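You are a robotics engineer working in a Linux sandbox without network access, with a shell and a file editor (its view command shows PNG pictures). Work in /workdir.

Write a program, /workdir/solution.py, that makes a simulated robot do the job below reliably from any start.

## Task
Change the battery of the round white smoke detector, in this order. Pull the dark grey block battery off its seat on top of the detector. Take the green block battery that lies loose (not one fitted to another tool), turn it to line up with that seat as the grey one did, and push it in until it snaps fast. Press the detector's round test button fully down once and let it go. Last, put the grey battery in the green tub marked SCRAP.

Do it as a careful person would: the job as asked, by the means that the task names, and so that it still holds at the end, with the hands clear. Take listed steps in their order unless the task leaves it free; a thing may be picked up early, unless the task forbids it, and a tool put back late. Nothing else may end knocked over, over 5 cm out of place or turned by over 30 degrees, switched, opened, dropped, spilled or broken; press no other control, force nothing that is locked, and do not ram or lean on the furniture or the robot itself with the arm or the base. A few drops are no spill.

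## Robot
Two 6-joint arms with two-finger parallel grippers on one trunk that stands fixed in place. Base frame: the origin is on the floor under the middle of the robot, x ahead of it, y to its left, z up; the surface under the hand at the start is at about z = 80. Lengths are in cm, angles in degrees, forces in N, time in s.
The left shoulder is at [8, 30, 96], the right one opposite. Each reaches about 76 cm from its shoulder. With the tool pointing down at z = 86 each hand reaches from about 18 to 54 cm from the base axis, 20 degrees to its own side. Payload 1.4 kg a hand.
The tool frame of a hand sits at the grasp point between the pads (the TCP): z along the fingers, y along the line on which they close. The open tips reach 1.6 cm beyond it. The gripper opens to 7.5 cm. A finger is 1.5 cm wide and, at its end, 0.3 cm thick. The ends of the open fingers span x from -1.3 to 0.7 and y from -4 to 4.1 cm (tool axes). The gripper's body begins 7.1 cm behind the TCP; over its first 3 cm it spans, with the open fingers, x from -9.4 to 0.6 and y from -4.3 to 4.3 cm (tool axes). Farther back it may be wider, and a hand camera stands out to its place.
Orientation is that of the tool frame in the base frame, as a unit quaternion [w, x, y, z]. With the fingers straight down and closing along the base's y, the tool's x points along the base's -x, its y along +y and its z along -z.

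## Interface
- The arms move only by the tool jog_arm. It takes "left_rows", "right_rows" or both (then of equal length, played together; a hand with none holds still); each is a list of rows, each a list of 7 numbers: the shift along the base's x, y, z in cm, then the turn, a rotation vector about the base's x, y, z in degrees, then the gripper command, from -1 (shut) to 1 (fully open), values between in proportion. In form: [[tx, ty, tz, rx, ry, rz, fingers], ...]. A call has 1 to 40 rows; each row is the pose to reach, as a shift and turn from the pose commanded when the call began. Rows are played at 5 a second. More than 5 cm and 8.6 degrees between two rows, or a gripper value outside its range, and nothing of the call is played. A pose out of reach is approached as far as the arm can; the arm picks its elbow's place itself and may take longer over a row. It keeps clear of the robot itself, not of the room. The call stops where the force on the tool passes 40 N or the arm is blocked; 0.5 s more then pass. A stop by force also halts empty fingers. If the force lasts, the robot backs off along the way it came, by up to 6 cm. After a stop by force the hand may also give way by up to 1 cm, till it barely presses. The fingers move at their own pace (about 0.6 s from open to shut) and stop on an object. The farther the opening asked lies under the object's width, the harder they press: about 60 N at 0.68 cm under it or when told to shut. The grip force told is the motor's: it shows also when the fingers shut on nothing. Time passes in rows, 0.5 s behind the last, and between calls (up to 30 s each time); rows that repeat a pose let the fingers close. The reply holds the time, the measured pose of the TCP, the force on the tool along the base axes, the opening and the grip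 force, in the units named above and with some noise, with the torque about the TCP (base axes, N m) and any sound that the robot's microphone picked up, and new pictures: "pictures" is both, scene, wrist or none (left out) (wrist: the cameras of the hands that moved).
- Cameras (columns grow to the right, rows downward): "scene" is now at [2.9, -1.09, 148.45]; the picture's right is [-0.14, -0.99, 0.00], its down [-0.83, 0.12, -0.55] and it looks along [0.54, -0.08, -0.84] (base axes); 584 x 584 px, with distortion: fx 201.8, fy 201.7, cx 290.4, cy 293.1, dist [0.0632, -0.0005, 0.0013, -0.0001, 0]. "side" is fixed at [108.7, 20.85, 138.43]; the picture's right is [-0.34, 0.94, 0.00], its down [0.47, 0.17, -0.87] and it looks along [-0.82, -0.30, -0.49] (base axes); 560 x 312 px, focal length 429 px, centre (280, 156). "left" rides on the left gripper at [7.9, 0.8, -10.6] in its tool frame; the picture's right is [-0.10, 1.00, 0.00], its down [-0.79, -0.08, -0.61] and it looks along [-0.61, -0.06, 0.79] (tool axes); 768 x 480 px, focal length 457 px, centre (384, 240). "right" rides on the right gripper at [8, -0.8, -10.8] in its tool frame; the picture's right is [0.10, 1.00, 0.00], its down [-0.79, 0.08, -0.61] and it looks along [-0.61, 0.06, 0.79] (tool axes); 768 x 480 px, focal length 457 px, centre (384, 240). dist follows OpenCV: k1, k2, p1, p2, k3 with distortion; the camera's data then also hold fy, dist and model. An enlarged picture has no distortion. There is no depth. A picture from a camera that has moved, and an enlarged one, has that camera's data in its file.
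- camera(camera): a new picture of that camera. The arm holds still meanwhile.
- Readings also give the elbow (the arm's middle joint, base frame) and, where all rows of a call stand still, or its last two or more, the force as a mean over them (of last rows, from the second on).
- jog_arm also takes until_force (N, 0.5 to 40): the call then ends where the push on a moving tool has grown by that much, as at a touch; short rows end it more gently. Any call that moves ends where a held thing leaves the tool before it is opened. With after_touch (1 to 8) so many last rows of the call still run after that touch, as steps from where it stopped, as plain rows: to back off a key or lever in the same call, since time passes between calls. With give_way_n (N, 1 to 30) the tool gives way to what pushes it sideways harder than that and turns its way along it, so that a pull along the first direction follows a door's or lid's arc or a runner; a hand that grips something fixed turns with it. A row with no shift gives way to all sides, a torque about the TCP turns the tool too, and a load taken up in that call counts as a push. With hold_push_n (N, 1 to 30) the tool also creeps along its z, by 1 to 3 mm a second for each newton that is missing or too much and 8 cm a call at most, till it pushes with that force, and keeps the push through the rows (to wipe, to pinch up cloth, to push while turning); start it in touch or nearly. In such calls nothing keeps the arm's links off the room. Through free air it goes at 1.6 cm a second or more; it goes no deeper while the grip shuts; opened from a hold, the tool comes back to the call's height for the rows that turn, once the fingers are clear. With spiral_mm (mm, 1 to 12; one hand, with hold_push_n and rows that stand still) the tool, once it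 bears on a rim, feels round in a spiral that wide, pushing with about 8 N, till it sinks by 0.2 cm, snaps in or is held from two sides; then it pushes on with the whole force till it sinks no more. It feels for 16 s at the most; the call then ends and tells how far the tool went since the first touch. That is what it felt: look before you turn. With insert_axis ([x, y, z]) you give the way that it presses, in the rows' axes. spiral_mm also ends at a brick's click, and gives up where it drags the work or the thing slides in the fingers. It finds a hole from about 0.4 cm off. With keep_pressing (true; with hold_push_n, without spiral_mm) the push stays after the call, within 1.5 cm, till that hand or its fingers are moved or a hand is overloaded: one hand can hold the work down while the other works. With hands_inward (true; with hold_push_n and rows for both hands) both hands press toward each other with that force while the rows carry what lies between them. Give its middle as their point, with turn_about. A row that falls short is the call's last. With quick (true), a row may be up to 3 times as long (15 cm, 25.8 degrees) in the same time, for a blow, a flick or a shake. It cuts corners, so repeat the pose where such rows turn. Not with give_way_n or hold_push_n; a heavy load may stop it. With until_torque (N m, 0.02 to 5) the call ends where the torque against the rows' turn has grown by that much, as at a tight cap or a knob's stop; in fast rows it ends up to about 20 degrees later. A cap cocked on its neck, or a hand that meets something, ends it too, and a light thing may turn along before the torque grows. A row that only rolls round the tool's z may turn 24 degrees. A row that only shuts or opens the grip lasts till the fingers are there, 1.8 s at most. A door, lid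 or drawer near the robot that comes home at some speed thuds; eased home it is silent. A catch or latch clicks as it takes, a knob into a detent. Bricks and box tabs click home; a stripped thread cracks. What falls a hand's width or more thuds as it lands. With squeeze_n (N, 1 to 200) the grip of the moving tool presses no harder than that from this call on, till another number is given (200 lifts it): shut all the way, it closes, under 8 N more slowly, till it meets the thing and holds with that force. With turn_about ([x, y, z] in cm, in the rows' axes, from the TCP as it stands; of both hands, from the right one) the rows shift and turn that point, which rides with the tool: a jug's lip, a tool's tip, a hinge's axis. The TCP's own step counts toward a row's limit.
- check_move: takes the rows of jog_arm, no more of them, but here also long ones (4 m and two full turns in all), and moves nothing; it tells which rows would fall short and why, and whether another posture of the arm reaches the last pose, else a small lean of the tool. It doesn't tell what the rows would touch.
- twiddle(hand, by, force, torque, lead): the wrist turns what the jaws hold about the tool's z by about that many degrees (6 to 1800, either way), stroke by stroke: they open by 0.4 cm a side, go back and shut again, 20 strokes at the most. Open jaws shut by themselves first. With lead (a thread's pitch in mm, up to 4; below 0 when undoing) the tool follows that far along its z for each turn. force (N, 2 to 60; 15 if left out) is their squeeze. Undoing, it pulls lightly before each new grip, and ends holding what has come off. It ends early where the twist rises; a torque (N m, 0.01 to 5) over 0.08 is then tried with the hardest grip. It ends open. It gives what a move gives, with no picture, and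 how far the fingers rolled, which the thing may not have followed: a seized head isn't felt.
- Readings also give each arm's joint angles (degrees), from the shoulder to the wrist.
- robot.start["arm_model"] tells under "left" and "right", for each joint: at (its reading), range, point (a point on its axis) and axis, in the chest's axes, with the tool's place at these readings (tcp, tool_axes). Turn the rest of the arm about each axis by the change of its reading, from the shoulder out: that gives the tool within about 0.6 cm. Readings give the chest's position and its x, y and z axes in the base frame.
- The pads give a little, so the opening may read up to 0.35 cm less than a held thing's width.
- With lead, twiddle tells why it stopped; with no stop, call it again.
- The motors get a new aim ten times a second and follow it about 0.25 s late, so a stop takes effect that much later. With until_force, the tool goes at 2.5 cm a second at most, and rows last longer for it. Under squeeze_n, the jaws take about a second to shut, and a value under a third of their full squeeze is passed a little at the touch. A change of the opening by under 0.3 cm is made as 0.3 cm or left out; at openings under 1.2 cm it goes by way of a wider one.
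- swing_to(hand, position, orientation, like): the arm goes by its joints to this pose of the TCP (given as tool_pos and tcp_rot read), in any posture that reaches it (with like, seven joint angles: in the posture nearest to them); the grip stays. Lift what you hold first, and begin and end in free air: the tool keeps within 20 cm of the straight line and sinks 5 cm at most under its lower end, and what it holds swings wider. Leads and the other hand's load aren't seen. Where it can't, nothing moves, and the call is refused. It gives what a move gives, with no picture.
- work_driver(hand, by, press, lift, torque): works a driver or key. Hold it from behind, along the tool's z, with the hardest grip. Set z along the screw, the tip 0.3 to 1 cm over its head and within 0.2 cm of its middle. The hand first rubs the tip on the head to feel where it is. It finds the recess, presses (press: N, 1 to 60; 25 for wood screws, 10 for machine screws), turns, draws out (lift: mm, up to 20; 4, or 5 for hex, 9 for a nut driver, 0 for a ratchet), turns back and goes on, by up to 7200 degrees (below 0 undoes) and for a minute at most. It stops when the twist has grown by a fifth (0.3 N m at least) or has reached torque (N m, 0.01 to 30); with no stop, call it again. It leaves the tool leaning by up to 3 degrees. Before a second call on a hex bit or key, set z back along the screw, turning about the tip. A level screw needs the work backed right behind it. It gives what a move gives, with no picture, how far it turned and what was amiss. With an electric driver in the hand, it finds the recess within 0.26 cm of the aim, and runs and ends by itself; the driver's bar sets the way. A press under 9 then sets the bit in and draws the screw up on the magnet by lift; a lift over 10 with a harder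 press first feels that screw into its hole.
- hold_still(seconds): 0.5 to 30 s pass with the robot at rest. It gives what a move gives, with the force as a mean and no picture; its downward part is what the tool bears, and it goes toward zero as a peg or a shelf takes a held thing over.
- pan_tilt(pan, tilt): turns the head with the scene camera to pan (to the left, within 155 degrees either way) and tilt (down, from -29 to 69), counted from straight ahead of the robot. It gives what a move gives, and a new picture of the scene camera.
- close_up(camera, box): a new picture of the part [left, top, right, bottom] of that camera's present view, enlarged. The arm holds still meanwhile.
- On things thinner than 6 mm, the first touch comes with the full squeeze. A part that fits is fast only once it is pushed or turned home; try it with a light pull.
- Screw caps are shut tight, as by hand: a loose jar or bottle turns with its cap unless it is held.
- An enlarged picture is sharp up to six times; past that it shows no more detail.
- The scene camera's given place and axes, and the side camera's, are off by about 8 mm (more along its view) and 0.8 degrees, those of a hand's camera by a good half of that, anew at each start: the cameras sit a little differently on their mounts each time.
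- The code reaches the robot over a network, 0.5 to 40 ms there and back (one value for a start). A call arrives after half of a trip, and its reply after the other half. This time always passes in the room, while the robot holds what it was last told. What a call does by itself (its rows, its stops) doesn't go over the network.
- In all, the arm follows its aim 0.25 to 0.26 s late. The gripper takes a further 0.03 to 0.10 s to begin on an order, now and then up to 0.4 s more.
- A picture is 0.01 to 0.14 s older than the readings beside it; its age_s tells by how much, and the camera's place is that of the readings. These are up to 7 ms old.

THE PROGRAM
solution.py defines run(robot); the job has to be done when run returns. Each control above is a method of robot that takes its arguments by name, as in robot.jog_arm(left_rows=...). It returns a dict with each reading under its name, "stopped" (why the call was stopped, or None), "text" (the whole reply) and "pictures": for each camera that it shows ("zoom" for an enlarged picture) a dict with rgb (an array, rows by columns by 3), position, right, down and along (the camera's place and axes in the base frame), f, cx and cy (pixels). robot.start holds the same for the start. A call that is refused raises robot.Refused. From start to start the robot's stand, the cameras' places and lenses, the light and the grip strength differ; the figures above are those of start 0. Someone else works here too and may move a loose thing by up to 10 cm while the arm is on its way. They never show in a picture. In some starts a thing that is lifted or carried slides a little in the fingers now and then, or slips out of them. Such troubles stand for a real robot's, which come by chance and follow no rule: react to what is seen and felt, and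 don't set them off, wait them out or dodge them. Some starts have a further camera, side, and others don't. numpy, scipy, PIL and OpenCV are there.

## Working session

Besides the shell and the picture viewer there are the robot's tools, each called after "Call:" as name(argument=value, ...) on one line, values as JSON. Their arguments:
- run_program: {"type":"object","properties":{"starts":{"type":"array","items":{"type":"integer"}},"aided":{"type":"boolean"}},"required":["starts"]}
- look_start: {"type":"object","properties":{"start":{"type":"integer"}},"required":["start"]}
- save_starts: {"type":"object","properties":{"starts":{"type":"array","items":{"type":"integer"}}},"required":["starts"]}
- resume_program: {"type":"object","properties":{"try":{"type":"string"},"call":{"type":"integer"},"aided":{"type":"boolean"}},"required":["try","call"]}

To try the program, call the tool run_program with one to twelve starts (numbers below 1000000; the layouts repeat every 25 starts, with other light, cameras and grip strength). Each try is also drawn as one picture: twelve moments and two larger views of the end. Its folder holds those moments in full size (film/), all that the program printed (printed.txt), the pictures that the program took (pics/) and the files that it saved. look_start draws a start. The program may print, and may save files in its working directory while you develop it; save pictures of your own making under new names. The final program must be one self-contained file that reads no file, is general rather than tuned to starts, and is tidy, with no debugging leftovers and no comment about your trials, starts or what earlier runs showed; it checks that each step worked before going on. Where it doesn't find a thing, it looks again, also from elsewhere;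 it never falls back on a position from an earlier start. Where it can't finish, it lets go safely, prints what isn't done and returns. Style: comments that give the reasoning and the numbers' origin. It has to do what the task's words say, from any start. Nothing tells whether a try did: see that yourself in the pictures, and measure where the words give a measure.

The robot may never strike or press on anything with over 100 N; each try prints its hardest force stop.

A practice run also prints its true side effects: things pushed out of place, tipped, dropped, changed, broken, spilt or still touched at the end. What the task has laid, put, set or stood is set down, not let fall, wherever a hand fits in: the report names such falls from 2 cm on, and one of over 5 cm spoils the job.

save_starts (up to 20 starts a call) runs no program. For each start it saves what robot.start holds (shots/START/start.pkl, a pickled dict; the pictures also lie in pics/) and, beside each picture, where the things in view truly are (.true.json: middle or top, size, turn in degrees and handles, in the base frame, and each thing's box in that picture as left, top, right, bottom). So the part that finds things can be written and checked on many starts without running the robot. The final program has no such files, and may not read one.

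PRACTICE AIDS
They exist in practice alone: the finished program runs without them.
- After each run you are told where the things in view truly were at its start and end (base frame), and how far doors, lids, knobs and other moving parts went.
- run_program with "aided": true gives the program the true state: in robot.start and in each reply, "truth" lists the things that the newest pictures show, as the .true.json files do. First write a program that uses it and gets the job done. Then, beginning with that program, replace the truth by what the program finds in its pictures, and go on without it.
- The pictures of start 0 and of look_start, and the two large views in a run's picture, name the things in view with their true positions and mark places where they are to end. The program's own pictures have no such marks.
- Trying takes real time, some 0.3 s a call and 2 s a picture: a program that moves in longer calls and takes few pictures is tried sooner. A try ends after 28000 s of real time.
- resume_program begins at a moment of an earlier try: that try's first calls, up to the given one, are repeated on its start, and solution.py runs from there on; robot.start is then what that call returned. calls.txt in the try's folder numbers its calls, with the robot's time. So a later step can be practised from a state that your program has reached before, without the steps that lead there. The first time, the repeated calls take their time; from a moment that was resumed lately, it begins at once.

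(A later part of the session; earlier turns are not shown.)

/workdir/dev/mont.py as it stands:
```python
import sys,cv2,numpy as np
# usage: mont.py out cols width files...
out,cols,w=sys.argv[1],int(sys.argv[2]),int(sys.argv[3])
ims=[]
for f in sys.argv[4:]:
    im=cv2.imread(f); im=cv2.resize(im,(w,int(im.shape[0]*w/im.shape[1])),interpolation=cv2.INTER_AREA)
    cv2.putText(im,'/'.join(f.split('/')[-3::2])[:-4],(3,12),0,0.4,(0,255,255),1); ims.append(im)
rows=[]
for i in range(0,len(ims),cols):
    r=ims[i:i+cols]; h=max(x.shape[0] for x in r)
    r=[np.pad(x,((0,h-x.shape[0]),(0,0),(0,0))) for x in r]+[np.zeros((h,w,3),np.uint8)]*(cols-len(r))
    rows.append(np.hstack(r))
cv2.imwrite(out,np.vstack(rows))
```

```bash
cd /workdir; cat dev/p3_job.py
```

```text
# -------------------------------------------------------------------------------------- grasps

# axis, sign: the battery's axis along which the fingers close; pitch: as in pitched();
# roll: how far their tips are swung to the left.
Way = namedtuple("Way", "axis sign pitch roll", defaults=[0])
HANDY = 22            # the pitch at which the arms reach farthest and the camera is well clear
PLAY = 1.4            # the fingers open this much wider than the battery: still clear of the button
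# The hand's bulk beside its fingers: the underside of its body, and of its camera's case. The
# body's far edge gets 1.5 cm more, as that is how much it dips if the hand is a few degrees off.
BULK = np.array([(x, y, -7.1) for x in range(-7, 2, 2) for y in range(-6, 7, 3)]
                + [(-10.5, y, -5.3) for y in range(-6, 7, 2)]
                + [(9.5, y, -9.0) for y in (-3, 0, 3)])


def pitched(pitch):
    """Fingers down, their tips swung ahead by this angle."""
    return turn(-pitch * LEFT) @ DOWN


def by_tip(tip, axes):
    return Pose(tip - TIP * axes[:, 2], axes)


def touching(point, axes):
    """The shut hand with the lower edge of its leaning tips on a point."""
    return Pose(point - axes @ FINGER[3], axes)


def on_top_of(battery, axes):
    return touching(battery.p + extent(battery, UP) * UP, axes)


def bearing(tool):
    """Which way a hand faces, whatever its pitch; 0 is ahead."""
    return np.degrees(np.arctan2(-tool.R[0, 1], tool.R[1, 1]))


def both_fingers(opening):
    """Points all over the fingers, in the tool's axes."""
    vertices = np.r_[FINGER, FINGER_ROOT]
    points = np.linspace(vertices[:, None], vertices, 7).reshape(-1, 3)
    return np.concatenate([finger_points(points, side, opening) for side in (-1, 1)])


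def grasp_on(battery, way):
    """The tool's pose round a battery: the pads on its middle, the tips 4 mm off the ground."""
    across = way.sign * battery.R[:, way.axis]
    ahead = unit(np.cross(across, UP))
    axes = turn(way.roll * AHEAD) @ pitched(way.pitch)
    lowest_corner = np.abs(axes[2, :2]) @ (0.6, BATTERY[way.axis])
    tip = (0.01 * way.pitch, 0, 0.4 + lowest_corner - extent(squared(battery, UP), UP))
    return (Pose(battery.p, np.c_[ahead, across, np.cross(ahead, across)])
            @ by_tip(np.array(tip), axes))


def opening_for(way):
    return 2 * BATTERY[way.axis] + PLAY


def ways_round(battery, leaning_back=(-15, -30), rolls=(0,)):
    """All grasps on a battery, handiest first: across its width, with the hand facing ahead."""
    ways = [Way(axis, sign, pitch, roll) for axis in range(3) if abs(battery.R[2, axis]) < 0.6
            for sign in (1, -1) for pitch in (HANDY, 30, 40, 10, 0, *leaning_back)
            for roll in rolls]
    return sorted(ways, key=lambda way: abs(bearing(grasp_on(battery, way)))
                  + 2 * abs(way.pitch - HANDY) + 6 * abs(way.roll) + 30 * (way.axis == 0))


def roomiest(options, margin):
    """The first option that leaves the joints 5 degrees to spare, else the roomiest, else None."""
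    chosen, most = None, -1
    for option in options:
        spare = margin(option)
        if spare >= 5:
            return option
        if spare > most:
            chosen, most = option, spare
    return chosen


def reachable(options, margin):
    chosen = roomiest(options, margin)
    if chosen is None:
        raise Setback("no posture of the arm reaches there")
    return chosen


# ----------------------------------------------------------------------------------------- job

PIN_FORCE = 14.0      # the battery holds with about 5 N, and has 2.6 times the pin's leverage
SNAP_FORCE = 20.0     # it snaps in at 12 to 15 N
BUTTON_FORCE = 10.0   # the button bottoms at under 5 N
DRAG_FORCE = 5.0      # well over the 2 N by which the joints' friction makes a push waver
TAPER = 18.0          # the slope of a finger's back
RIM_LIFT = 10.0       # takes a battery over the tub's rim with 3 cm to spare
SETBACKS = 14
WORKPLACE = corners(np.array([16.0, 42.0, 1.0])) + (48, 0, BENCH)      # all that the arms reach


class Job:
    def __init__(self, robot):
        self.link = Link(robot)
        self.arms = self.left, self.right = Arm(self.link, "left"), Arm(self.link, "right")
        self.head, self.scene = Head(self.link), Scene()
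        self.front = None                      # the bench surely reaches this far toward the robot
        self.tub_places = []                   # where each survey has found it
        self.pulled = self.snapped = self.pressed = self.scrapped = False

    # Looking

    def survey(self):
        """Find everything anew with the head's camera, and what that misses with the hands'."""
        for arm in self.arms:
            self.retire(arm)
        wide = self.head.look(WORKPLACE)
        for thing in (DETECTOR, SCRAP, OLD, NEW):
            if not (self.scene.find(thing, wide, self.head.look)
                    or thing is OLD and self.peer_into_tub()
                    or any(self.seek(arm, thing) for arm in self.arms)):
                raise Setback(f"{thing.name} is not to be seen")
            if thing is SCRAP:
                self.tub_places.append(self.scene[SCRAP].p)
        for arm in self.arms:
            arm.aligned = False
        if self.front is None:                 # things are not stood at the very edge of a bench
            self.front = self.scene[DETECTOR].p[0] - RADIUS - 2.5

    def seek(self, arm, thing):
        """Look over an arm's half of the bench, from nearer and steeper than the head can."""
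        self.travel(arm, Pose((36, 20 * arm.side, BENCH + 19), pitched(0)))
        found = self.scene.find(thing, arm.look(WORKPLACE), arm.look)
        self.retire(arm)
        return found

    def peer_into_tub(self):
        """With the hand turned sideways, its camera sees all the floor and three of the rims."""
        arm = self.right
        middle = self.scene[SCRAP].p - 1.5 * AHEAD
        poses = [level(middle, yaw) @ Pose((-3.5, 0, height), pitched(pitch))
                 for yaw in (-90, 90, -60, 60) for height in (12, 9.5) for pitch in (-15, -22)]
        self.travel(arm, reachable(poses, arm.margin))
        found = self.scene.find_in_tub(self.see_tub(arm))
        self.retire(arm)
        return found

    def see_detector(self, arm, around=None):
        """Find the detector; as it stands level, that also shows how the hand truly leans."""
        view, known = arm.look_past_load(around), self.scene[DETECTOR]
        fit = self.scene.fit_detector(view, arm.held, ROUGH if arm.aligned else VAGUE)
        if fit.share < GOOD or not fit.pose.is_near(known, 6, 14):     # more than an arm is off
            raise Setback("the detector is not where it was")
        if arm.aligned:                        # from then on a change means that it was nudged
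            known = level((*fit.pose.p[:2], BENCH), heading(fit.pose.R))
        arm.align(fit.pose, known)
        self.scene[DETECTOR] = known

    def see_tub(self, arm):
        """Find the tub, which stands level too; gives the view, set right by that."""
        view = arm.look_past_load()
        fit = locate(view, SCRAP, self.scene[SCRAP], (1.5, 1.5, 1, 3, 3, 3), 4)
        if fit.share < GOOD:
            raise Setback("the tub is not where it was")
        self.scene[SCRAP] = level((*fit.pose.p[:2], BENCH + TUB[2]), heading(fit.pose.R))
        arm.align(fit.pose, self.scene[SCRAP])
        view.camera = self.scene[SCRAP] @ fit.pose.inverse() @ view.camera
        return view

    def see_battery(self, arm, thing, spread, radius):
        def is_likely(fit, share):
            return (fit.share > share and has_colour(view, thing, fit.pose)
                    and (in_tub or fit.shown * fit.share > 0.95
                         or fit.shown > 0.5 and self.scene.is_resting(fit.pose)))

        view, known = arm.look(), self.scene[thing]
        sought, in_tub = self.scene.masked(view, thing, known.p), self.scene.in_tub(known.p)
        if in_tub and not view.shows(view.project(known.p)):   # from low down the wall may hide it
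            return
        fit = locate(view, sought, known, spread, radius)
        if not is_likely(fit, SURE):           # it may lie on another face, or lean on something
            fits = [locate(view, sought, known @ stance, TUMBLED, 3.5) for stance in STANCES]
            fits = [other for other in fits if is_likely(other, GOOD + 0.1 if in_tub else SURE)]
            if is_likely(fit, GOOD + 0.1):
                fits.append(fit._replace(share=fit.share + 0.08))
            if not fits:
                raise Setback(f"{thing.name} is not where it was")
            fit = best(fits)
        # Glare on its top can cost a battery its far edge, and so a few degrees of tilt.
        lying = squared(fit.pose, UP)
        seen = lying if np.linalg.norm((lying - fit.pose)[3:]) < 6 else fit.pose
        if in_tub:                             # too little of the rim shows here to steer by that
            seen = self.scene.on_floor(view, fit.pose)
            self.scene[SCRAP] = self.scene[SCRAP].shifted((seen.p - known.p) * [1, 1, 0])
        self.scene[thing] = seen
        if not seen.is_near(known, 2.2, 12):
            self.scene.note(view, thing, seen)
            del arm.tried[-1:]                 # that pose was not at fault
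            raise Surprise(f"{thing.name} lies otherwise than expected")

    # Moving with an empty hand

    def travel(self, arm, pose, opening=OPEN):
        """Up, across while the fingers are set, and down; their tips pass 2 cm over the tub."""
        now, height = arm.pose(), BENCH + 11
        if now.p[2] < height - 1.5:
            arm.via(now.raised(height - now.p[2]))
        arm.opening = opening
        if pose.p[2] < height - 1.5:
            arm.via(pose.raised(height - pose.p[2]), 4)
        arm.go(pose, 3)

    def retire(self, arm):
        """Park a hand high and outside, where it hides nothing of the bench from the head."""
        park = level((33, 40 * arm.side, BENCH + 20), 10 * arm.side) @ Pose(R=pitched(10))
        if np.linalg.norm(park.p - arm.pose().p) > 5:
            self.travel(arm, park)
            # Friction leaves it up to 0.5 cm and 1 degree behind; more, and the aim is miscounted.
            if not arm.aim.is_near(arm.reading(), 0.8, 2):
                arm.aim = arm.reading()

    def first_look(self, arm):
        """See the detector from behind and above, where its slots, lamp and button all show.

        The hand may yet be 3 cm and 8 degrees off; if the near slots are cut off, it backs away.
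        """
        def look_from(back, height):
            aside, yaws = (2, (0, -15, -30)) if arm is self.left else (-4, (15, 25, 40))
            spot = self.scene[DETECTOR].p + (-back, aside, TOP + height)
            poses = [Pose(spot, turn(yaw * UP) @ pitched(pitch))
                     for pitch in (25, 35) for yaw in yaws]
            self.travel(arm, reachable(poses, arm.margin))
            self.see_detector(arm)

        try:
            look_from(8.5, 6.5)
        except Setback:
            look_from(13, 8)

    def call_up(self, arm):
        """Give one arm the bench to itself, with its readings checked."""
        self.retire(self.right if arm is self.left else self.left)
        if not arm.aligned:
            self.first_look(arm)

    # Handling a battery

    def room(self, arm, thing, battery, tool, lift=5.0, drag=0.0):
        """What a hand at a battery has to spare, in degrees of the joints; 2 mm count as 5.

        On the bench, its camera must also see the battery as it comes down.
        """
        if any(tool.is_near(other, 2, 5) for other in arm.tried):
            return -np.inf
        opening = 0.0 if drag else 2 * extent(battery, tool.R[:, 1]) + PLAY
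        hand = tool.points(np.r_[both_fingers(opening), BULK])
        if self.scene.in_tub(battery.p):
            gap = self.scene.gap_in_tub(hand) / 3              # as the tub is seen from afar
        else:
            eye = tool.raised(2).points(arm.whole.camera.p)
            sight = np.concatenate(np.linspace(eye, battery.points(corners(0.6 * BATTERY)))[:-6])
            # The bench is no higher than the battery's underside; a deep grasp may land tips first.
            ground = min(BENCH, battery.p[2] - extent(battery, UP)) - 0.6 * bool(arm.held)
            gap = min(self.scene.gap(np.r_[hand, sight], thing), hand[:, 2].min() - ground)
        return 25 * gap if gap < -0.1 else min(25 * gap, arm.margin(tool, drag, lift))

    def way_to_take(self, arm, thing, battery, handiest=None):
        """A grasp that also lifts a battery over the tub's rim; or None.

        In the tub the hand may lean away from a wall; but not far back, or the fingers' broad
        fronts would come down on other scrap.
        """
        ways = ways_round(battery)[:handiest]
        if self.scene.in_tub(battery.p):
            ways = ways_round(battery, leaning_back=(-8,), rolls=(0, 10, -10))
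        return roomiest(ways, lambda way: self.room(arm, thing, battery, grasp_on(battery, way),
                                                    lift=RIM_LIFT))

    def come_over(self, arm, thing, tool_at, opening):
        """Stop above the tool's pose at a battery, and see where that battery truly lies."""
        arm.tried.append(tool_at(self.scene[thing]))
        if self.scene.in_tub(self.scene[thing].p):
            if apart(self.tub_places[0], self.tub_places[-1]) > 3:     # a try may nudge it by 1.5
                raise Setback(f"{thing.name} has fallen into the tub, and cannot be taken up")
            self.travel(arm, arm.tried[-1] @ Pose((0, 0, -9)))
            self.see_battery(arm, thing, ROUGH, 2)
            arm.opening = opening
            arm.settle(tool_at(self.scene[thing]).raised(7.5), 0.2)    # the tips just over the rim
        else:
            self.call_up(arm)
            self.travel(arm, tool_at(self.scene[thing]).raised(4.5), opening)
            self.see_battery(arm, thing, ROUGH, 3.5)

    def approach(self, arm, thing, way):
        """Come down to just over a battery with the fingers set, and take a last look."""
        arm.opening = opening_for(way)
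        arm.settle(grasp_on(self.scene[thing], way).raised(2.2), 0.2, 1.5)
        self.see_battery(arm, thing, NEAR, 1.5)

    def close_on(self, arm, thing, way):
        width = 2 * BATTERY[way.axis]
        least = 2 * BATTERY[2] if self.scene.in_tub(self.scene[thing].p) else width
        arm.settle(grasp_on(self.scene[thing], way), 0.12)
        grasp = squared(arm.pose().inverse() @ self.scene[thing], LEFT)
        arm.fingers(0.0)
        if not least - 0.45 < arm.width() < width + 0.2:       # the pads give up to 0.35 cm
            raise Setback(f"the fingers did not close properly on {thing.name}")
        arm.held, arm.grasp = thing, Pose(grasp.p * [1, 0, 1], grasp.R)    # the pads centre it
        arm.tried.clear()

    def pick(self, arm, thing, way):
        self.come_over(arm, thing, lambda battery: grasp_on(battery, way), opening_for(way))
< truncated lines 313-417 >
...eak
        else:
            if holder:
                raise Setback(f"there is no room to lay {thing.name} aside")
            return self.drag_clear(thing)
        if way:
            self.pick(arm, thing, way)
        self.carry(arm, place)
        self.set_down(arm, place)

    def drag_plan(self, thing):
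        """An arm, the axes of its hand, and a shift that takes a battery to where it is freer."""
        def room(arm, axes, shift):
            stages = (battery.shifted(share * shift) for share in (0, 0.5, 1))
            return min(self.room(arm, thing, stage, on_top_of(stage, axes), 4, DRAG_FORCE)
                       for stage in stages)

        def merit(shift):                      # away from other things, and toward the robot
            return min(scene.gap(battery.p + shift, thing), 6) - 0.4 * shift[0]

        scene, battery = self.scene, self.scene[thing]
        body = battery.points(corners(BATTERY))
        body = np.linspace(body[:, None], body, 5).reshape(-1, 3)
        shifts = [length * turn(yaw * UP) @ AHEAD for yaw in range(0, 360, 30) for length in (3, 5)]
        for shift in sorted(shifts, key=merit, reverse=True):
            gaps = [scene.gap(body + share * shift, thing) for share in np.linspace(0, 1, 8)]
            if battery.p[0] + shift[0] > self.front and min(gaps) > min(gaps[0], 1) - 0.1:
                plan = roomiest([(arm, turn(yaw * UP) @ pitched(pitch), shift)
                                 for pitch in (25, 35, 45) for yaw in (0, -20, 20, -40, 40, -60, 60)
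                                 for arm in (self.right, self.left)], lambda plan: room(*plan))
                if plan:
                    return plan
        raise Setback(f"{thing.name} lies where the fingers cannot get at it")

    def bear_on(self, arm, thing, axes):
        """Press the shut finger tips on a battery's top; gives the reading at the touch."""
        self.come_over(arm, thing, lambda battery: on_top_of(battery, axes), 0.0)
        arm.touch_down(on_top_of(self.scene[thing], axes), doubt=0.3)
        anchor = arm.reading()
        arm.push(anchor, DRAG_FORCE)
        return anchor

    def drag_clear(self, thing):
        """Slide a battery that lies too near something, or too far off, over the bench."""
        arm, axes, shift = self.drag_plan(thing)
        anchor = self.bear_on(arm, thing, axes)
        # The arm gives about 2 cm before the battery begins to slide.
        arm.push(anchor.shifted(shift + 2 * unit(shift)), DRAG_FORCE, 0.5)
        arm.push(arm.reading(), 0)
        self.scene[thing] = self.scene[thing].shifted(shift)

    def pry_plan(self, thing):
        """The axes of the right hand, leaning away from the wall that a battery lies nearest."""
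        arm, tub, battery = self.right, self.scene[SCRAP], self.scene[thing]
        spot = tub.local(battery.p)[:2]
        walls = [np.sign(spot[k]) * tub.R[:, k] for k in np.argsort(INSIDE[:2] - np.abs(spot))]
        options = [turn(TAPER * np.cross(wall, UP)) @ turn(yaw * UP)
                   @ np.c_[np.cross(wall, UP), wall, UP] @ pitched(pitch)
                   for wall in walls for yaw in (0, 180, 25, -25, 155, -155)
                   for pitch in (25, 10, 35, 0, 45)]
        return reachable(options, lambda axes: self.room(
            arm, thing, battery, on_top_of(battery, axes), RIM_LIFT, DRAG_FORCE))

    def pry_clear(self, thing):
        """Slide a battery away from the tub's wall by opening the fingers on its top.

        A drag would take the light tub along. So the lower finger draws the battery while the
        upper one holds the wall back.
        """
        arm = self.right
        self.bear_on(arm, thing, self.pry_plan(thing))
        arm.fingers(5.5)
        arm.push(arm.reading().raised(0.5), 0)
        arm.fingers(3.5)                       # or it would rub on the wall as it rises

    def take(self, arm, thing, suitable_way):
        """Pick a battery up, after laying it anew for as long as no grasp suits its next use."""
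        for _ in range(6):                     # after a tumble it may need two rolls and two turns
            way = suitable_way()
            if way:
                return self.pick(arm, thing, way)
            self.move_aside(thing)
            self.survey()
        raise Setback(f"{thing.name} cannot be laid to suit the {arm.name} hand")

    # Step 1: the old battery comes off

    def pin_detector(self):
        """Press the shut right fingers on the detector's top, clear of button and battery.

        They lean by 45 degrees to come in from the right, under and beside the left hand.
        """
        arm = self.right
        self.retire(self.left)
        self.first_look(arm)
        pins = [by_tip(np.array([-3.3, -0.5, TOP + 0.2]),
                       turn(45 * turn(azimuth * UP) @ -LEFT) @ turn(yaw * UP) @ DOWN)
                for azimuth, yaw in ((72, -5), (60, -5), (85, 5), (50, -15))]
        pin = reachable(pins, lambda pin: arm.margin(self.scene[DETECTOR] @ pin, PIN_FORCE))
        arm.opening = 0.0
        arm.go((self.scene[DETECTOR] @ pin).raised(5))
        arm.go((self.scene[DETECTOR] @ pin).raised(2), 1.5)
        self.see_detector(arm)
        arm.touch_down(self.scene[DETECTOR] @ pin)
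        anchor = arm.reading()
        arm.push(anchor, PIN_FORCE)
        return anchor

    def pull_off(self, thing):
        """Pull a battery off the seat; it ends in the left hand, 2 cm over it."""
        arm, scene = self.left, self.scene
        in_detector = scene[DETECTOR].inverse() @ scene[thing]
        way = reachable([Way(1, sign, pitch) for pitch in (25, 30, 35, 40, 15) for sign in (1, -1)],
                        lambda way: arm.margin(grasp_on(scene[thing], way), lift=3))
        pinned = self.pin_detector()
        self.first_look(arm)
        scene[thing] = scene[DETECTOR] @ in_detector
        self.approach(arm, thing, way)
        self.close_on(arm, thing, way)
        anchor, start = arm.reading(), arm.pose()
        self.link.sounds.clear()
        self.pulled = True
        for pull in range(4, 17, 2):           # by small steps, as the hand leaps when it gives
            arm.push(anchor, -pull)
            if self.link.heard("pop") or arm.pose().p[2] > start.p[2] + 2:
                break
        else:
            raise Setback(f"{thing.name} does not come off")
        arm.go(start.raised(2.0))
        self.right.push(pinned, 0)
        self.right.via(self.right.pose().shifted((-1, -3, 4)))
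        self.retire(self.right)
        self.right.aligned = False             # its readings were set right for a slanting hand

    def take_off_old(self):
        if self.scene.on_seat(OLD) or not self.pulled:         # it is fast, however it seems to lie
            self.pull_off(OLD)
        if self.left.held or apart(self.scene[OLD].p, self.scene[DETECTOR].p) < RADIUS + 2:
            self.move_aside(OLD)

    # Step 2: the new battery goes on

    def way_to_fit(self):
        """A grasp that takes the green battery as it lies and also pushes it home; or None."""
        arm, battery, seat = self.left, self.scene[NEW], self.scene.seat()
        if between(battery.R[:, 2], UP) > 10:
            return None
        return roomiest(
            [Way(1, sign, pitch) for pitch in (HANDY, 30, 15, 40) for sign in (1, -1)],
            lambda way: min(self.room(arm, NEW, battery, grasp_on(battery, way)),
                            arm.margin(grasp_on(seat, way), SNAP_FORCE, lift=2)))

    def miss(self, arm):
        """How the held battery lies against the seat, from close-ups of both."""
        arm.see_load()
        body = corners(np.array([RADIUS, RADIUS, TOP / 2])) + TOP / 2 * UP
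        self.see_detector(arm, self.scene[DETECTOR].points(body))
        return arm.load() - self.scene.seat()

    def push_home(self, arm):
        """Line the held battery up just over the seat, which grips within 4 mm, and push.

        The camera judges least well along its view, so further tries shift that way; first
        ahead, as a push draws the hand back a little.
        """
        def over_seat(height):
            ahead = (0, 0.15, 0, -0.15)[pushes % 4]
            return arm.holding(self.scene.seat().shifted((ahead, 0, height)))

        self.miss(arm)
        pushes = 0
        for _ in range(9):
            arm.settle(over_seat(0.8), 0.1, 0.5)
            if self.miss(arm)[2] < 0.1 and pushes:             # the detector has come up with it
                return arm.touch_down(arm.holding(self.scene.seat()))
            arm.settle(over_seat(0.55), 0.08, 0.5)
            arm.go(over_seat(0.1), 0.3)
            miss = self.miss(arm)
            if np.linalg.norm(miss[:2]) < 0.3 + 0.05 * pushes and np.linalg.norm(miss[3:]) < 2.5:
                anchor, pushes = arm.reading(), pushes + 1
                self.link.sounds.clear()
                arm.push(anchor, SNAP_FORCE + pushes - 1)
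                arm.push(anchor, 1)
                if self.link.heard("snap"):
                    return None
        raise Setback("the green battery does not snap fast")

    def is_fitted(self):
        askew = np.linalg.norm((self.scene[NEW] - self.scene.seat())[3:])
        return self.snapped and self.scene.on_seat(NEW) and askew < 6

    def fit_new(self):
        arm = self.left
        if self.is_fitted():
            return
        self.take_off_old()
        if self.snapped and self.scene.on_seat(NEW):
            self.pull_off(NEW)
        else:
            self.take(arm, NEW, self.way_to_fit)
        self.snapped = False
        self.carry(arm, self.scene.seat())
        self.push_home(arm)
        self.snapped = True
        self.release(arm)
        self.see_detector(arm)
        self.scene[NEW] = self.scene.seat()
        self.see_battery(arm, NEW, NEAR, 1.5)
        if not self.is_fitted():
            raise Setback("the green battery does not sit in line with the seat")

    # Step 3: the test button

    def press_button(self):
        """One stroke from well above: the button is light, so any correction near it is a press."""
        arm, scene = self.left, self.scene
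        if self.pressed:
            return

        def on_button(axes):
            return touching(scene[DETECTOR].points(BUTTON), axes)

        def is_down():
            self.see_detector(arm)
            tip = arm.pose().points(FINGER[3]) - scene[DETECTOR].points(BUTTON)
            return np.linalg.norm(tip[:2]) < 0.8 and tip[2] < -0.25    # it travels 4 mm

        self.call_up(arm)
        axes = reachable([turn(yaw * UP) @ pitched(pitch)
                          for yaw in (0, -20, 20, -40) for pitch in (25, 32, 40)],
                         lambda axes: arm.margin(on_button(axes), BUTTON_FORCE, lift=2))
        self.travel(arm, on_button(axes).shifted((-3, 0, 4.5)))
        self.see_detector(arm)
        arm.opening = 0.0
        arm.via(on_button(axes).raised(2.5))
        self.link.sounds.clear()
        try:
            arm.settle(on_button(axes).raised(1.7), 0.2)
            arm.go(on_button(axes), 0.5)
            anchor = arm.reading()
            for force in (BUTTON_FORCE, 1.5 * BUTTON_FORCE):
                arm.push(anchor, force)
                self.pressed = self.link.heard("click") or is_down()
                if self.pressed:
                    break
            arm.push(anchor, 0)                # or the slanting aim would drag the detector along
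            arm.via(on_button(axes).raised(4), 1.5)
        finally:
            self.pressed |= self.link.heard("click")           # whatever else, never a second time
        if not self.pressed:
            raise Setback("the button did not go down")

    # Step 4: the old battery goes in the tub

    def scrap_old(self):
        arm, scene = self.right, self.scene
        self.scrapped &= scene.in_tub(scene[OLD].p)
        if self.scrapped:
            return
        # One that has slipped into the tub is taken up again too, to be set down properly.
        self.take(arm, OLD, lambda: self.way_to_take(arm, OLD, scene[OLD]))
        # In the tub's axes, on the middle of its floor. A lower camera would meet the rim.
        poses = [Pose(R=turn(yaw * UP) @ pitched(HANDY) @ arm.grasp.R)
                 for yaw in (0, 20, -20, 45, -45, 90, -90)]
        lying = reachable([pose.raised(TUB_FLOOR - TUB[2] + extent(pose, UP)) for pose in poses],
                          lambda pose: arm.margin(arm.holding(scene[SCRAP] @ pose), lift=RIM_LIFT))
        self.carry(arm, scene[SCRAP] @ lying.shifted(AHEAD))
        view = self.see_tub(arm)
        fingers = arm.holding(lying).points(both_fingers(arm.width() + PLAY))
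        place = scene[SCRAP] @ lying.shifted(scene.free_floor(view, lying, fingers))
        over = arm.holding(place.raised(8.5))
        arm.via(over, 2)
        self.set_down(arm, place)
        self.scrapped = True
        arm.via(over)
        arm.via(Pose(over.p + (-3, 0, 2), pitched(10)))        # from here the camera sees that spot
        if scene.grey_in_tub(self.see_tub(arm)) is None:
            raise Setback("the grey battery does not show in the tub")

    # The whole

    def let_go(self):
        """Take any push off, and put a held battery back where it came from."""
        for arm in self.arms:
            if np.linalg.norm(arm.aim.p - arm.reading().p) > 1.5:
                arm.command(arm.reading())
        for arm in self.arms:
            if not arm.held:
                if arm.opening == 0 and arm.width() > 1:
                    arm.fingers(min(arm.width() + PLAY, OPEN))
            elif np.linalg.norm(self.scene[arm.held].p - arm.load().p) < 0.5:
                self.release(arm)
            else:
                self.carry(arm, self.scene[arm.held])
                self.set_down(arm, self.scene[arm.held])

    def work(self):
        steps = [("pull off the grey battery", self.take_off_old),
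                 ("snap in the green battery", self.fit_new),
                 ("press the test button", self.press_button),
                 ("put the grey battery in the tub", self.scrap_old)]
        surveyed, setbacks = False, 0
        while steps and setbacks < SETBACKS:
            try:
                self.let_go()
                if not surveyed:
                    self.survey()
                    surveyed = True
                steps[0][1]()
                print("done:", steps.pop(0)[0])
            except (Setback, ValueError, cv2.error) as setback:    # the last two: a useless picture
                print("setback:", setback)
                surveyed, setbacks = surveyed and isinstance(setback, Surprise), setbacks + 1
        try:
            self.let_go()
            for arm in self.arms:
                self.retire(arm)
        except Setback as setback:
            print("setback:", setback)
        for name, _ in steps:
            print("NOT DONE:", name)


def run(robot):
    Job(robot).work()
```

```bash
cd /workdir; sed -n 310,420p dev/p3_job.py
```

```text
    def pick(self, arm, thing, way):
        self.come_over(arm, thing, lambda battery: grasp_on(battery, way), opening_for(way))
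        self.approach(arm, thing, way)
        self.close_on(arm, thing, way)

    def carry(self, arm, battery):
        """Bring the held battery over a pose: low, in case it slips, and not over the button."""
        now = arm.load()
        step = (battery - now) * [1, 1, 0, 1, 1, 1]
        length = np.linalg.norm(step[:3]) + 1e-9
        along = step[:3] / length
        beside = np.cross(UP, along) * np.sign(along[1])       # the side toward the robot
        to_button = self.scene[DETECTOR].points(BUTTON) - now.p
        path = [now, now + step]
        if 0 < to_button @ along < length and abs(to_button @ beside) < 3.7:
            shares = np.clip((to_button @ along + np.array([-2.5, 2.5])) / length, 0, 1)
            shift = (to_button @ beside + 3.7) * beside
            path[1:1] = [(now + share * step).shifted(shift) for share in shares]
        swept = np.concatenate([(start + share * (end - start)).points(corners(BATTERY))
                                for start, end in zip(path, path[1:])
                                for share in np.linspace(0, 1, 16)])
        # It may slide down by 1.5 cm in the fingers; the tub would be dragged along unfelt.
        clear = 3.0 if self.scene.in_tub(now.p) or self.scene.in_tub(battery.p) else 1.5
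        lift = max(BENCH + clear - swept[:, 2].min(), 0)
        while self.scene.gap(swept + lift * UP, arm.held) < clear:
            lift += 0.2
        for waypoint in path[0 if lift > 0.3 else 1:-1]:
            arm.via(arm.holding(waypoint.raised(lift)), 1.5)
        arm.go(arm.holding(path[-1].raised(lift)))

    def release(self, arm):
        """Open the fingers where they are, and lift them clear."""
        resting = arm.pose()
        self.scene[arm.held], arm.held = squared(arm.load(), UP), None
        arm.command(arm.reading().raised(-0.2))        # or the hand would drop as it lets go
        arm.fingers(min(arm.width() + PLAY, OPEN))
        arm.via(resting.raised(3), 1.0)

    def set_down(self, arm, battery):
        arm.touch_down(arm.holding(battery), doubt=1.5)
        self.release(arm)

    def disorder(self, battery):
        """How far the green battery lies from fitting; each roll that it needs outweighs any turn.

        The left hand swings farthest when it faces right, and then brings the left side up.
        """
        ahead, _, top = squared(battery, UP).R.T
        if top[2] > 0.5:
            return between(ahead, self.scene.seat().R[:, 0])
        if top[2] > -0.5:
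            return 200 + between(top, LEFT)
        return 400 + min(between(ahead, AHEAD), between(ahead, -AHEAD))

    def turnings(self, thing, battery, tool):
        """How a grasp may turn a battery before letting go of it, each with a cost in degrees.

        The hand can also swing the green one by 70 degrees about the pads, from where it tips
        onto its next face; but not so far as to stand it on end.
        """
        flat = squared(battery, UP)
        pivot = flat.R @ battery.R.T @ tool.R[:, 1]
        for roll in (0, 70, -70) if thing is NEW and flat.R[2, 2] < 0.5 else (0,):
            swing = turn(roll * pivot)
            too_low = between(swing @ tool.R[:, 2], -UP) > 47          # its bulk meets the bench
            if too_low or roll and abs((swing @ flat.R)[2, 0]) > 0.5:
                continue
            for yaw in range(-150, 151, 15):
                turned = Pose(R=turn(yaw * UP) @ swing @ flat.R)
                if abs(bearing(tool) + yaw) < 120:             # the wrist turns no farther
                    yield 0.1 * abs(yaw) + (self.disorder(turned) if thing is NEW else 0), turned

    def free_place(self, arm, thing, grasp, turned):
        """Where this arm can lay a battery so turned, for the arm that needs it next; or None."""
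        detector = self.scene[DETECTOR].p
        # The grey one waits between detector and tub, the green one where the left arm is freest.
        taker, liked = (self.right, (-5, -10, 0)) if thing is OLD else (self.left, (-8, 14, 0))
        points = [np.array([self.front + x, detector[1] + y, BENCH])
                  for x in range(0, 10, 3) for y in range(-16, 21, 3)]
        for point in sorted(points, key=lambda point: apart(point, detector + liked)):
            place = turned.shifted(point + extent(turned, UP) * UP)
            rest = squared(place, UP)
            if (self.scene.gap(point, thing) > 4.4
                    and self.room(arm, thing, place, place @ grasp.inverse()) > 4
                    and self.way_to_take(taker, thing, rest, handiest=4)):
                return place
        return None

    def move_aside(self, thing):
        """Lay a battery on free bench; it is picked up first unless a hand holds it already."""
        holder = next((arm for arm in self.arms if arm.held), None)
        if holder:
            battery, grips = holder.load(), [(holder, None, holder.pose())]
        elif self.scene.in_tub(self.scene[thing].p):
            return self.pry_clear(thing)
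        else:
            battery = self.scene[thing]
            grips = [(arm, way, grasp_on(battery, way))
                     for arm in self.arms for way in ways_round(battery)]
            grips = [grip for grip in grips if self.room(grip[0], thing, battery, grip[2]) > 2]
        plans = [(cost + 0.5 * rank, arm, way, tool.inverse() @ battery, turned)
                 for rank, (arm, way, tool) in enumerate(grips)
                 for cost, turned in self.turnings(thing, battery, tool)]
        for _, arm, way, grasp, turned in sorted(plans, key=lambda plan: plan[0]):
            place = self.free_place(arm, thing, grasp, turned)
            if place:
                break
        else:
            if holder:
                raise Setback(f"there is no room to lay {thing.name} aside")
```

```bash
cd /workdir; cat dev/p1b_scene.py
```

```text
# --------------------------------------------------------------------------------------- scene

STANCES = Pose(), Pose(R=turn(90 * AHEAD)), Pose(R=turn(90 * LEFT))   # flat, on its side, on end
FLIPS = [Pose(R=turn(180 * axis)) for axis in (0 * UP, UP, AHEAD, LEFT)]   # all of one outline
DRUM = np.concatenate([ring(height * UP, RADIUS, 12)[:, 0] for height in (0, TOP)])
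CELL = 0.2                               # of the map of the tub's floor
VAGUE = (2, 2, 2, 3, 3, 4)               # how far a pose may be off, from head to hand
ROUGH = (1, 1, 1, 2.5, 2.5, 4)           # ... once that hand's readings have been set right
NEAR = (0.3, 0.3, 0.3, 1.5, 1.5, 2)      # ... at a further look from nearly the same place
TUMBLED = (1, 1, 1, 15, 15, 15)          # ... and where a battery may lean on something


def tone(view, thing, battery, channel):
    """A channel's value on a battery, away from its edges and the print along its middle.

    Glare can bleach the green one's whole top, so there the deepest quarter counts.
    """
    pixels = view.project(battery.points(corners(0.55 * BATTERY)))
    return np.percentile(view.sample(channel, pixels[None]), 25 if thing is NEW else 50)


def has_colour(view, thing, battery):
    """The green battery reads 0.4 to 0.8, the tub 0.3, the grey one about 0, copper under -0.2."""
    greenness = -tone(view, thing, battery, "green")
    return greenness > 0.25 if thing is NEW else -0.12 < greenness < 0.15


def stands_out(view, thing, battery):
    """Whether a battery has its colour, and differs from most of what lies around it."""
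    outside = corners(BATTERY + [1.0, 1.0, 0.0])
    pixels = view.project(battery.points(np.r_[outside, outside * [0, 1, 1], outside * [1, 0, 1]]))
    around = view.sample(thing.channel, pixels[None])[0, view.shows(pixels)]
    return (len(around) >= len(pixels) / 2 and has_colour(view, thing, battery)
            and np.percentile(around, 40) - tone(view, thing, battery, thing.channel) > 0.2)


def top_strip(view, battery, half_length, half_width):
    """The strip along a battery's top that bears its print, as if seen from straight above."""
    x, y = np.meshgrid(*(np.arange(-half, half, 0.05) for half in (half_length, half_width)))
    points = np.dstack([x, y, np.full_like(x, BATTERY[2])])
    return view.sample("light", view.project(battery.points(points)))


def nearest_flip(battery, other):
    return max((battery @ flip for flip in FLIPS), key=lambda pose: np.sum(pose.R * other.R))


def room_in_tub(points):
    """How far points, in the tub's axes, keep inside its walls or else above its rim."""
    return np.maximum(np.min((INSIDE - np.abs(points))[..., :2], -1), points[..., 2] - TUB[2])


class Scene(dict):
    """The newest pose of each thing, and the means to find it in a view from above."""

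    lettering = None                      # the grey battery's print, as it read on the seat
    copper = np.empty((0, 3))             # points on the other scrap, in the tub's axes

    def seat(self):
        return self[DETECTOR] @ SEAT

    def on_seat(self, thing):
        return np.linalg.norm(self[thing].p - self.seat().p) < 0.8

    def in_tub(self, point):
        return np.all(np.abs(self[SCRAP].local(point)[:2]) < TUB[:2])

    def is_resting(self, battery):
        """Whether a battery reaches down to the bench or the detector; wrong fits tend to float."""
        support = TOP if apart(battery.p, self[DETECTOR].p) < RADIUS + 1.5 else 0.0
        return -0.9 < battery.p[2] - extent(battery, UP) - BENCH < support + 0.9

    def gap(self, points, moving):
        """The least room between these points and the things that stand still."""
        gaps = []
        for top, radius in ((TOP * UP, RADIUS), (BUTTON, BUTTON_RADIUS)):
            top = self[DETECTOR].points(top)
            gaps.append(np.maximum(apart(points, top) - radius, points[..., 2] - top[2]))
        for thing, half in ((SCRAP, TUB), (OLD, BATTERY), (NEW, BATTERY)):
            if thing is not moving:
                gaps.append(np.max(np.abs(self[thing].local(points)) - half, -1))
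        return np.min(gaps)

    def gap_in_tub(self, points):
        """The least room between these points and the walls, or the scrap; that may be touched."""
        points = self[SCRAP].local(points)
        low = points[points[:, 2] < 2 - TUB[2]]
        return np.min(apart(low[:, None], self.copper), initial=room_in_tub(points).min())

    def masked(self, view, thing, point):
        """Leave out of a view what may hide a battery at this point; gives what to seek there."""
        if self.in_tub(point):                 # on that dark floor only its colour sets it off
            view.hide(self[SCRAP].points(corners(INSIDE - (0.4, 0.4, 0))[1::2]), all_but=True)
            return thing._replace(channel="colour")
        view.hide(self[SCRAP].points(corners(TUB)))            # no edge shows against it either
        outward = (point - self[DETECTOR].p) * [1, 1, 0]
        if np.linalg.norm(outward) > RADIUS and outward @ (view.camera.p - point) < 0:
            view.hide(self[DETECTOR].points(DRUM))
        return thing

    # On the bench

    def grounded(self, view, thing, pose):
        """Slide a pose along the line of sight till it rests on detector, tub floor or bench."""
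        rest, height = squared(pose, UP).R, TUB[2] if thing is SCRAP else 0.0
        if thing in BATTERIES:
            height = extent(Pose(R=rest), UP) + TUB_FLOOR * self.in_tub(pose.p)
            on_top = view.at_height(pose.p, BENCH + TOP + height)
            if apart(on_top, self[DETECTOR].p) < RADIUS - 0.7:
                return Pose(on_top, rest)
        return Pose(view.at_height(pose.p, BENCH + height), rest)

    def guesses(self, view, thing, point):
        """The ways in which a thing may rest where this point is seen."""
        if thing is DETECTOR:                  # its slots repeat every 15 degrees
            poses = [level(point, yaw) for yaw in range(-6, 7, 3)]
        elif thing is SCRAP:
            poses = [level(point, yaw) for yaw in range(-90, 90, 6)]
        else:
            poses = [level(point, yaw) @ stance for yaw in range(-90, 90, 10) for stance in STANCES]
        return [self.grounded(view, thing, pose) for pose in poses]

    def fit_near(self, view, thing, point):
        """The best fit of a thing near a point, in whichever way it may rest."""
        def fit(guesses, radius):
            reduced = view.reduced(point, 1.5 * thing.detail)
            return best(refine(reduced, thing, squared(pose, UP), (1.5, 1.5, 1.5, 1, 1, 5))
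                        for pose in search(view, thing, guesses, radius)[:5])

        guesses = self.guesses(view, thing, point)
        if thing in BATTERIES:
            self.masked(view, thing, point)
        else:              # the camera may be 3 cm off along its view, which shows in large things
            sight = unit(point - view.camera.p)
            guesses = [guess.shifted(1.5 * k * sight) for guess in guesses for k in range(-2, 3)]
        found = fit(guesses, 3)
        if thing is DETECTOR:
            found = fit([found.pose @ level((0, 0, 0), yaw) for yaw in range(0, 360, 15)], 0.3)
        if thing in BATTERIES:                 # at the search's edge a wrong stance may have won
            found = best([found, fit(self.guesses(view, thing, found.pose.p), 1.5)])
            if GOOD < found.share < SURE:
                found = locate(view, thing, found.pose, TUMBLED, 1)
        return found._replace(pose=self.grounded(view, thing, found.pose))

    def candidates(self, thing, wide):
        """Where a thing may be: where it last was, then all over the bench, likeliest first."""
        if thing in self:
            yield self[thing].p
        elif thing is OLD:
            yield self.seat().p
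        if thing in BATTERIES:
            wide.hide(self[SCRAP].points(corners(TUB)))
        places = [np.array([x, y, BENCH]) for x in (38, 49, 60) for y in range(-44, 45, 11)]
        guesses = [guess for place in places for guess in self.guesses(wide, thing, place)]
        for pose in search(wide, thing, guesses, 7):
            pose = self.grounded(wide, thing, pose)
            if thing is OLD and tone(wide, thing, pose, "colour") > COLOURED / 2:
                continue                       # wood in shadow is just as dark
            if thing not in BATTERIES or stands_out(wide, thing, pose):
                yield pose.p

    def find(self, thing, wide, close_up):
        """Seek a thing in a wide view, and check up to six places in close-ups."""
        tried = []
        for point in self.candidates(thing, wide):
            if len(tried) == 6:
                break
            if any(apart(point, other) < 2 for other in tried):
                continue
            tried.append(point)
            view = close_up(point + corners(np.array([11.0, 15.0, 1.0])))
            fit = self.fit_near(view, thing, point)
            if thing not in BATTERIES:
                found = fit.shown * fit.share > GOOD + 0.1
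            else:                              # a mere gap between two blocks has two of its edges
                found = fit.shown > 0.5 and fit.share > SURE and stands_out(view, thing, fit.pose)
            if found:
                self.note(view, thing, fit.pose)
                return True
        return False

    def fit_detector(self, view, held, spread):
        """Fit the detector near where it was, in a hand's view.

        Its slots repeat every 15 degrees. Lamp, button and a battery on top tell one from the
        next; where they are hidden, the turn nearest to the known one wins.
        """
        def agreement(pose):
            shares = [refine(coarse, thing, pose @ place, NEAR).share
                      for thing, place in {DETECTOR: Pose(), **on_top}.items()]
            return sum(shares) - abs(heading(known.R.T @ pose.R)) / 300

        known = self[DETECTOR]
        on_top = {thing: known.inverse() @ self[thing] for thing in BATTERIES
                  if thing is not held and apart(self[thing].p, known.p) < RADIUS}
        coarse = view.reduced(known.p, 1.5 * DETECTOR.detail)
        found = locate(view, DETECTOR, known, spread, 3.5).pose
        found = max((found @ level((0, 0, 0), yaw) for yaw in range(-30, 31, 15)), key=agreement)
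        for place in on_top.values():
            view.hide((found @ place).points(corners(BATTERY + 0.2)))
        return polish(view, DETECTOR, [found], spread, known)

    def note(self, view, thing, pose):
        self[thing] = self.oriented(view, pose) if thing is NEW else pose
        if thing is OLD and self.lettering is None and self.on_seat(OLD):
            self.lettering = top_strip(view, nearest_flip(pose, self.seat()), 1.75, 0.4)

    def oriented(self, view, battery):
        """Tell the green battery's top and front by its print, which is like the grey one's.

        The print matches by about 0.95, read backwards by 0.75; a blank face lacks its contrast.
        So a face that is out of sight counts 0.3, and the way it lay before has a small lead.
        """
        def match(pose):
            if self.lettering is None or unit(view.camera.p - pose.p) @ pose.R[:, 2] < 0.35:
                return 0.3
            strip = top_strip(view, pose, 2.1, 0.7)
            contrast = min(2.5 * strip.std() / self.lettering.std(), 1)
            return contrast * cv2.matchTemplate(strip, self.lettering, cv2.TM_CCOEFF_NORMED).max()

        as_before = nearest_flip(battery, self.get(NEW, self.seat()))
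        poses = [as_before @ flip for flip in FLIPS]
        return poses[np.argmax(np.array([match(pose) for pose in poses]) + [0.08, 0, 0, 0])]

    # In the tub

    def floor(self, view, channel, hidden):
        """A map of the tub's floor: its cells in the tub's axes, and how a channel reads there."""
        x, y = np.meshgrid(*(np.arange(-half, half, CELL) for half in INSIDE[:2]), indexing="ij")
        # The scrap is about 1.6 cm thick, so it is traced at half that height.
        cells = np.dstack([x, y, np.full_like(x, TUB_FLOOR + 0.8 - TUB[2])])
        pixels = view.project(self[SCRAP].points(cells))
        self.masked(view, OLD, self[SCRAP].p)
        return cells, np.where(view.shows(pixels), view.sample(channel, pixels), hidden)

    def grey_in_tub(self, view):
        """Where the tub's floor shows a grey patch as wide as a battery is thick; or None."""
        cells, colour = self.floor(view, "colour", COLOURED)
        colour = cv2.blur(colour, (int(2 * BATTERY[2] / CELL),) * 2)
        greyest = colour < min(colour.min() + 0.05, COLOURED / 2)
        return self[SCRAP].points(np.median(cells[greyest], 0)) if greyest.any() else None

    def on_floor(self, view, battery):
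        """A battery seen in the tub is taken to lie flat, unless it stands on end.

        Its sides mirror the green floor, so its roll cannot be told; the pads will set it straight.
        """
        if abs(battery.R[2, 0]) < 0.7:
            battery = level(battery.p, heading(battery.R))
        return self.grounded(view, OLD, battery)

    def find_in_tub(self, view):
        """Find how the grey battery lies in the tub, where it may lean on other scrap."""
        point = self.grey_in_tub(view)
        if point is None:
            return False
        sought = self.masked(view, OLD, point)
        guesses = [level(point, yaw) @ stance for yaw in range(-90, 90, 10) for stance in STANCES]
        starts = search(view, sought, guesses, 2)[:4]
        fit = best(locate(view, sought, pose, TUMBLED, 1) for pose in starts)
        self[OLD] = self.on_floor(view, fit.pose)
        cells, green = self.floor(view, "green", 0.0)
        self.copper = cells[green > 0.2]
        return True

    def free_floor(self, view, battery, fingers):
        """How to shift a battery from the tub's middle to where the floor has most room.

        Its pose and the fingers' points, which keep 1 cm from the walls, are in the tub's axes.
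        """
        cells, green = self.floor(view, "green", 0.0)
        shifts, bare = cells * [1, 1, 0], green < 0
        footprint = np.array([extent(battery, LEFT) + 0.6, extent(battery, AHEAD) + 0.3])
        window = tuple(np.round(2 * footprint / CELL).astype(int) | 1)
        room = cv2.blur(bare.astype(np.float32), window, borderType=cv2.BORDER_CONSTANT)
        body = shifts[:, :, None] + np.r_[fingers, battery.points(corners(BATTERY))]
        room[room_in_tub(body).min(-1) < 1] = -1
        return shifts.reshape(-1, 3)[np.argmax(room - 0.005 * np.linalg.norm(shifts, axis=2))]
```

```bash
cd /workdir; python3 dev/mont.py view/a.jpg 3 500 runs/069_start117/o011.jpg runs/069_start117/o015.jpg runs/069_start117/o019.jpg runs/069_start117/o022.jpg runs/069_start117/o023.jpg runs/069_start117/o021.jpg; ls runs/069_start117 | head -70
```

```text
calls.txt
film
film.png
log.txt
o001.jpg
o002.jpg
o003.jpg
o004.jpg
o005.jpg
o006.jpg
o007.jpg
o008.jpg
o009.jpg
o010.jpg
o011.jpg
o012.jpg
o013.jpg
o014.jpg
o015.jpg
o016.jpg
o017.jpg
o018.jpg
o019.jpg
o020.jpg
o021.jpg
o022.jpg
o023.jpg
o024.jpg
o025.jpg
o026.jpg
o027.jpg
o028.jpg
o029.jpg
o030.jpg
o031.jpg
o032.jpg
o033.jpg
o034.jpg
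o035.jpg
o036.jpg
o037.jpg
o038.jpg
o039.jpg
o040.jpg
o041.jpg
o042.jpg
o043.jpg
o044.jpg
o045.jpg
o046.jpg
o047.jpg
o048.jpg
o049.jpg
o050.jpg
pics
printed.txt
solution.py
```

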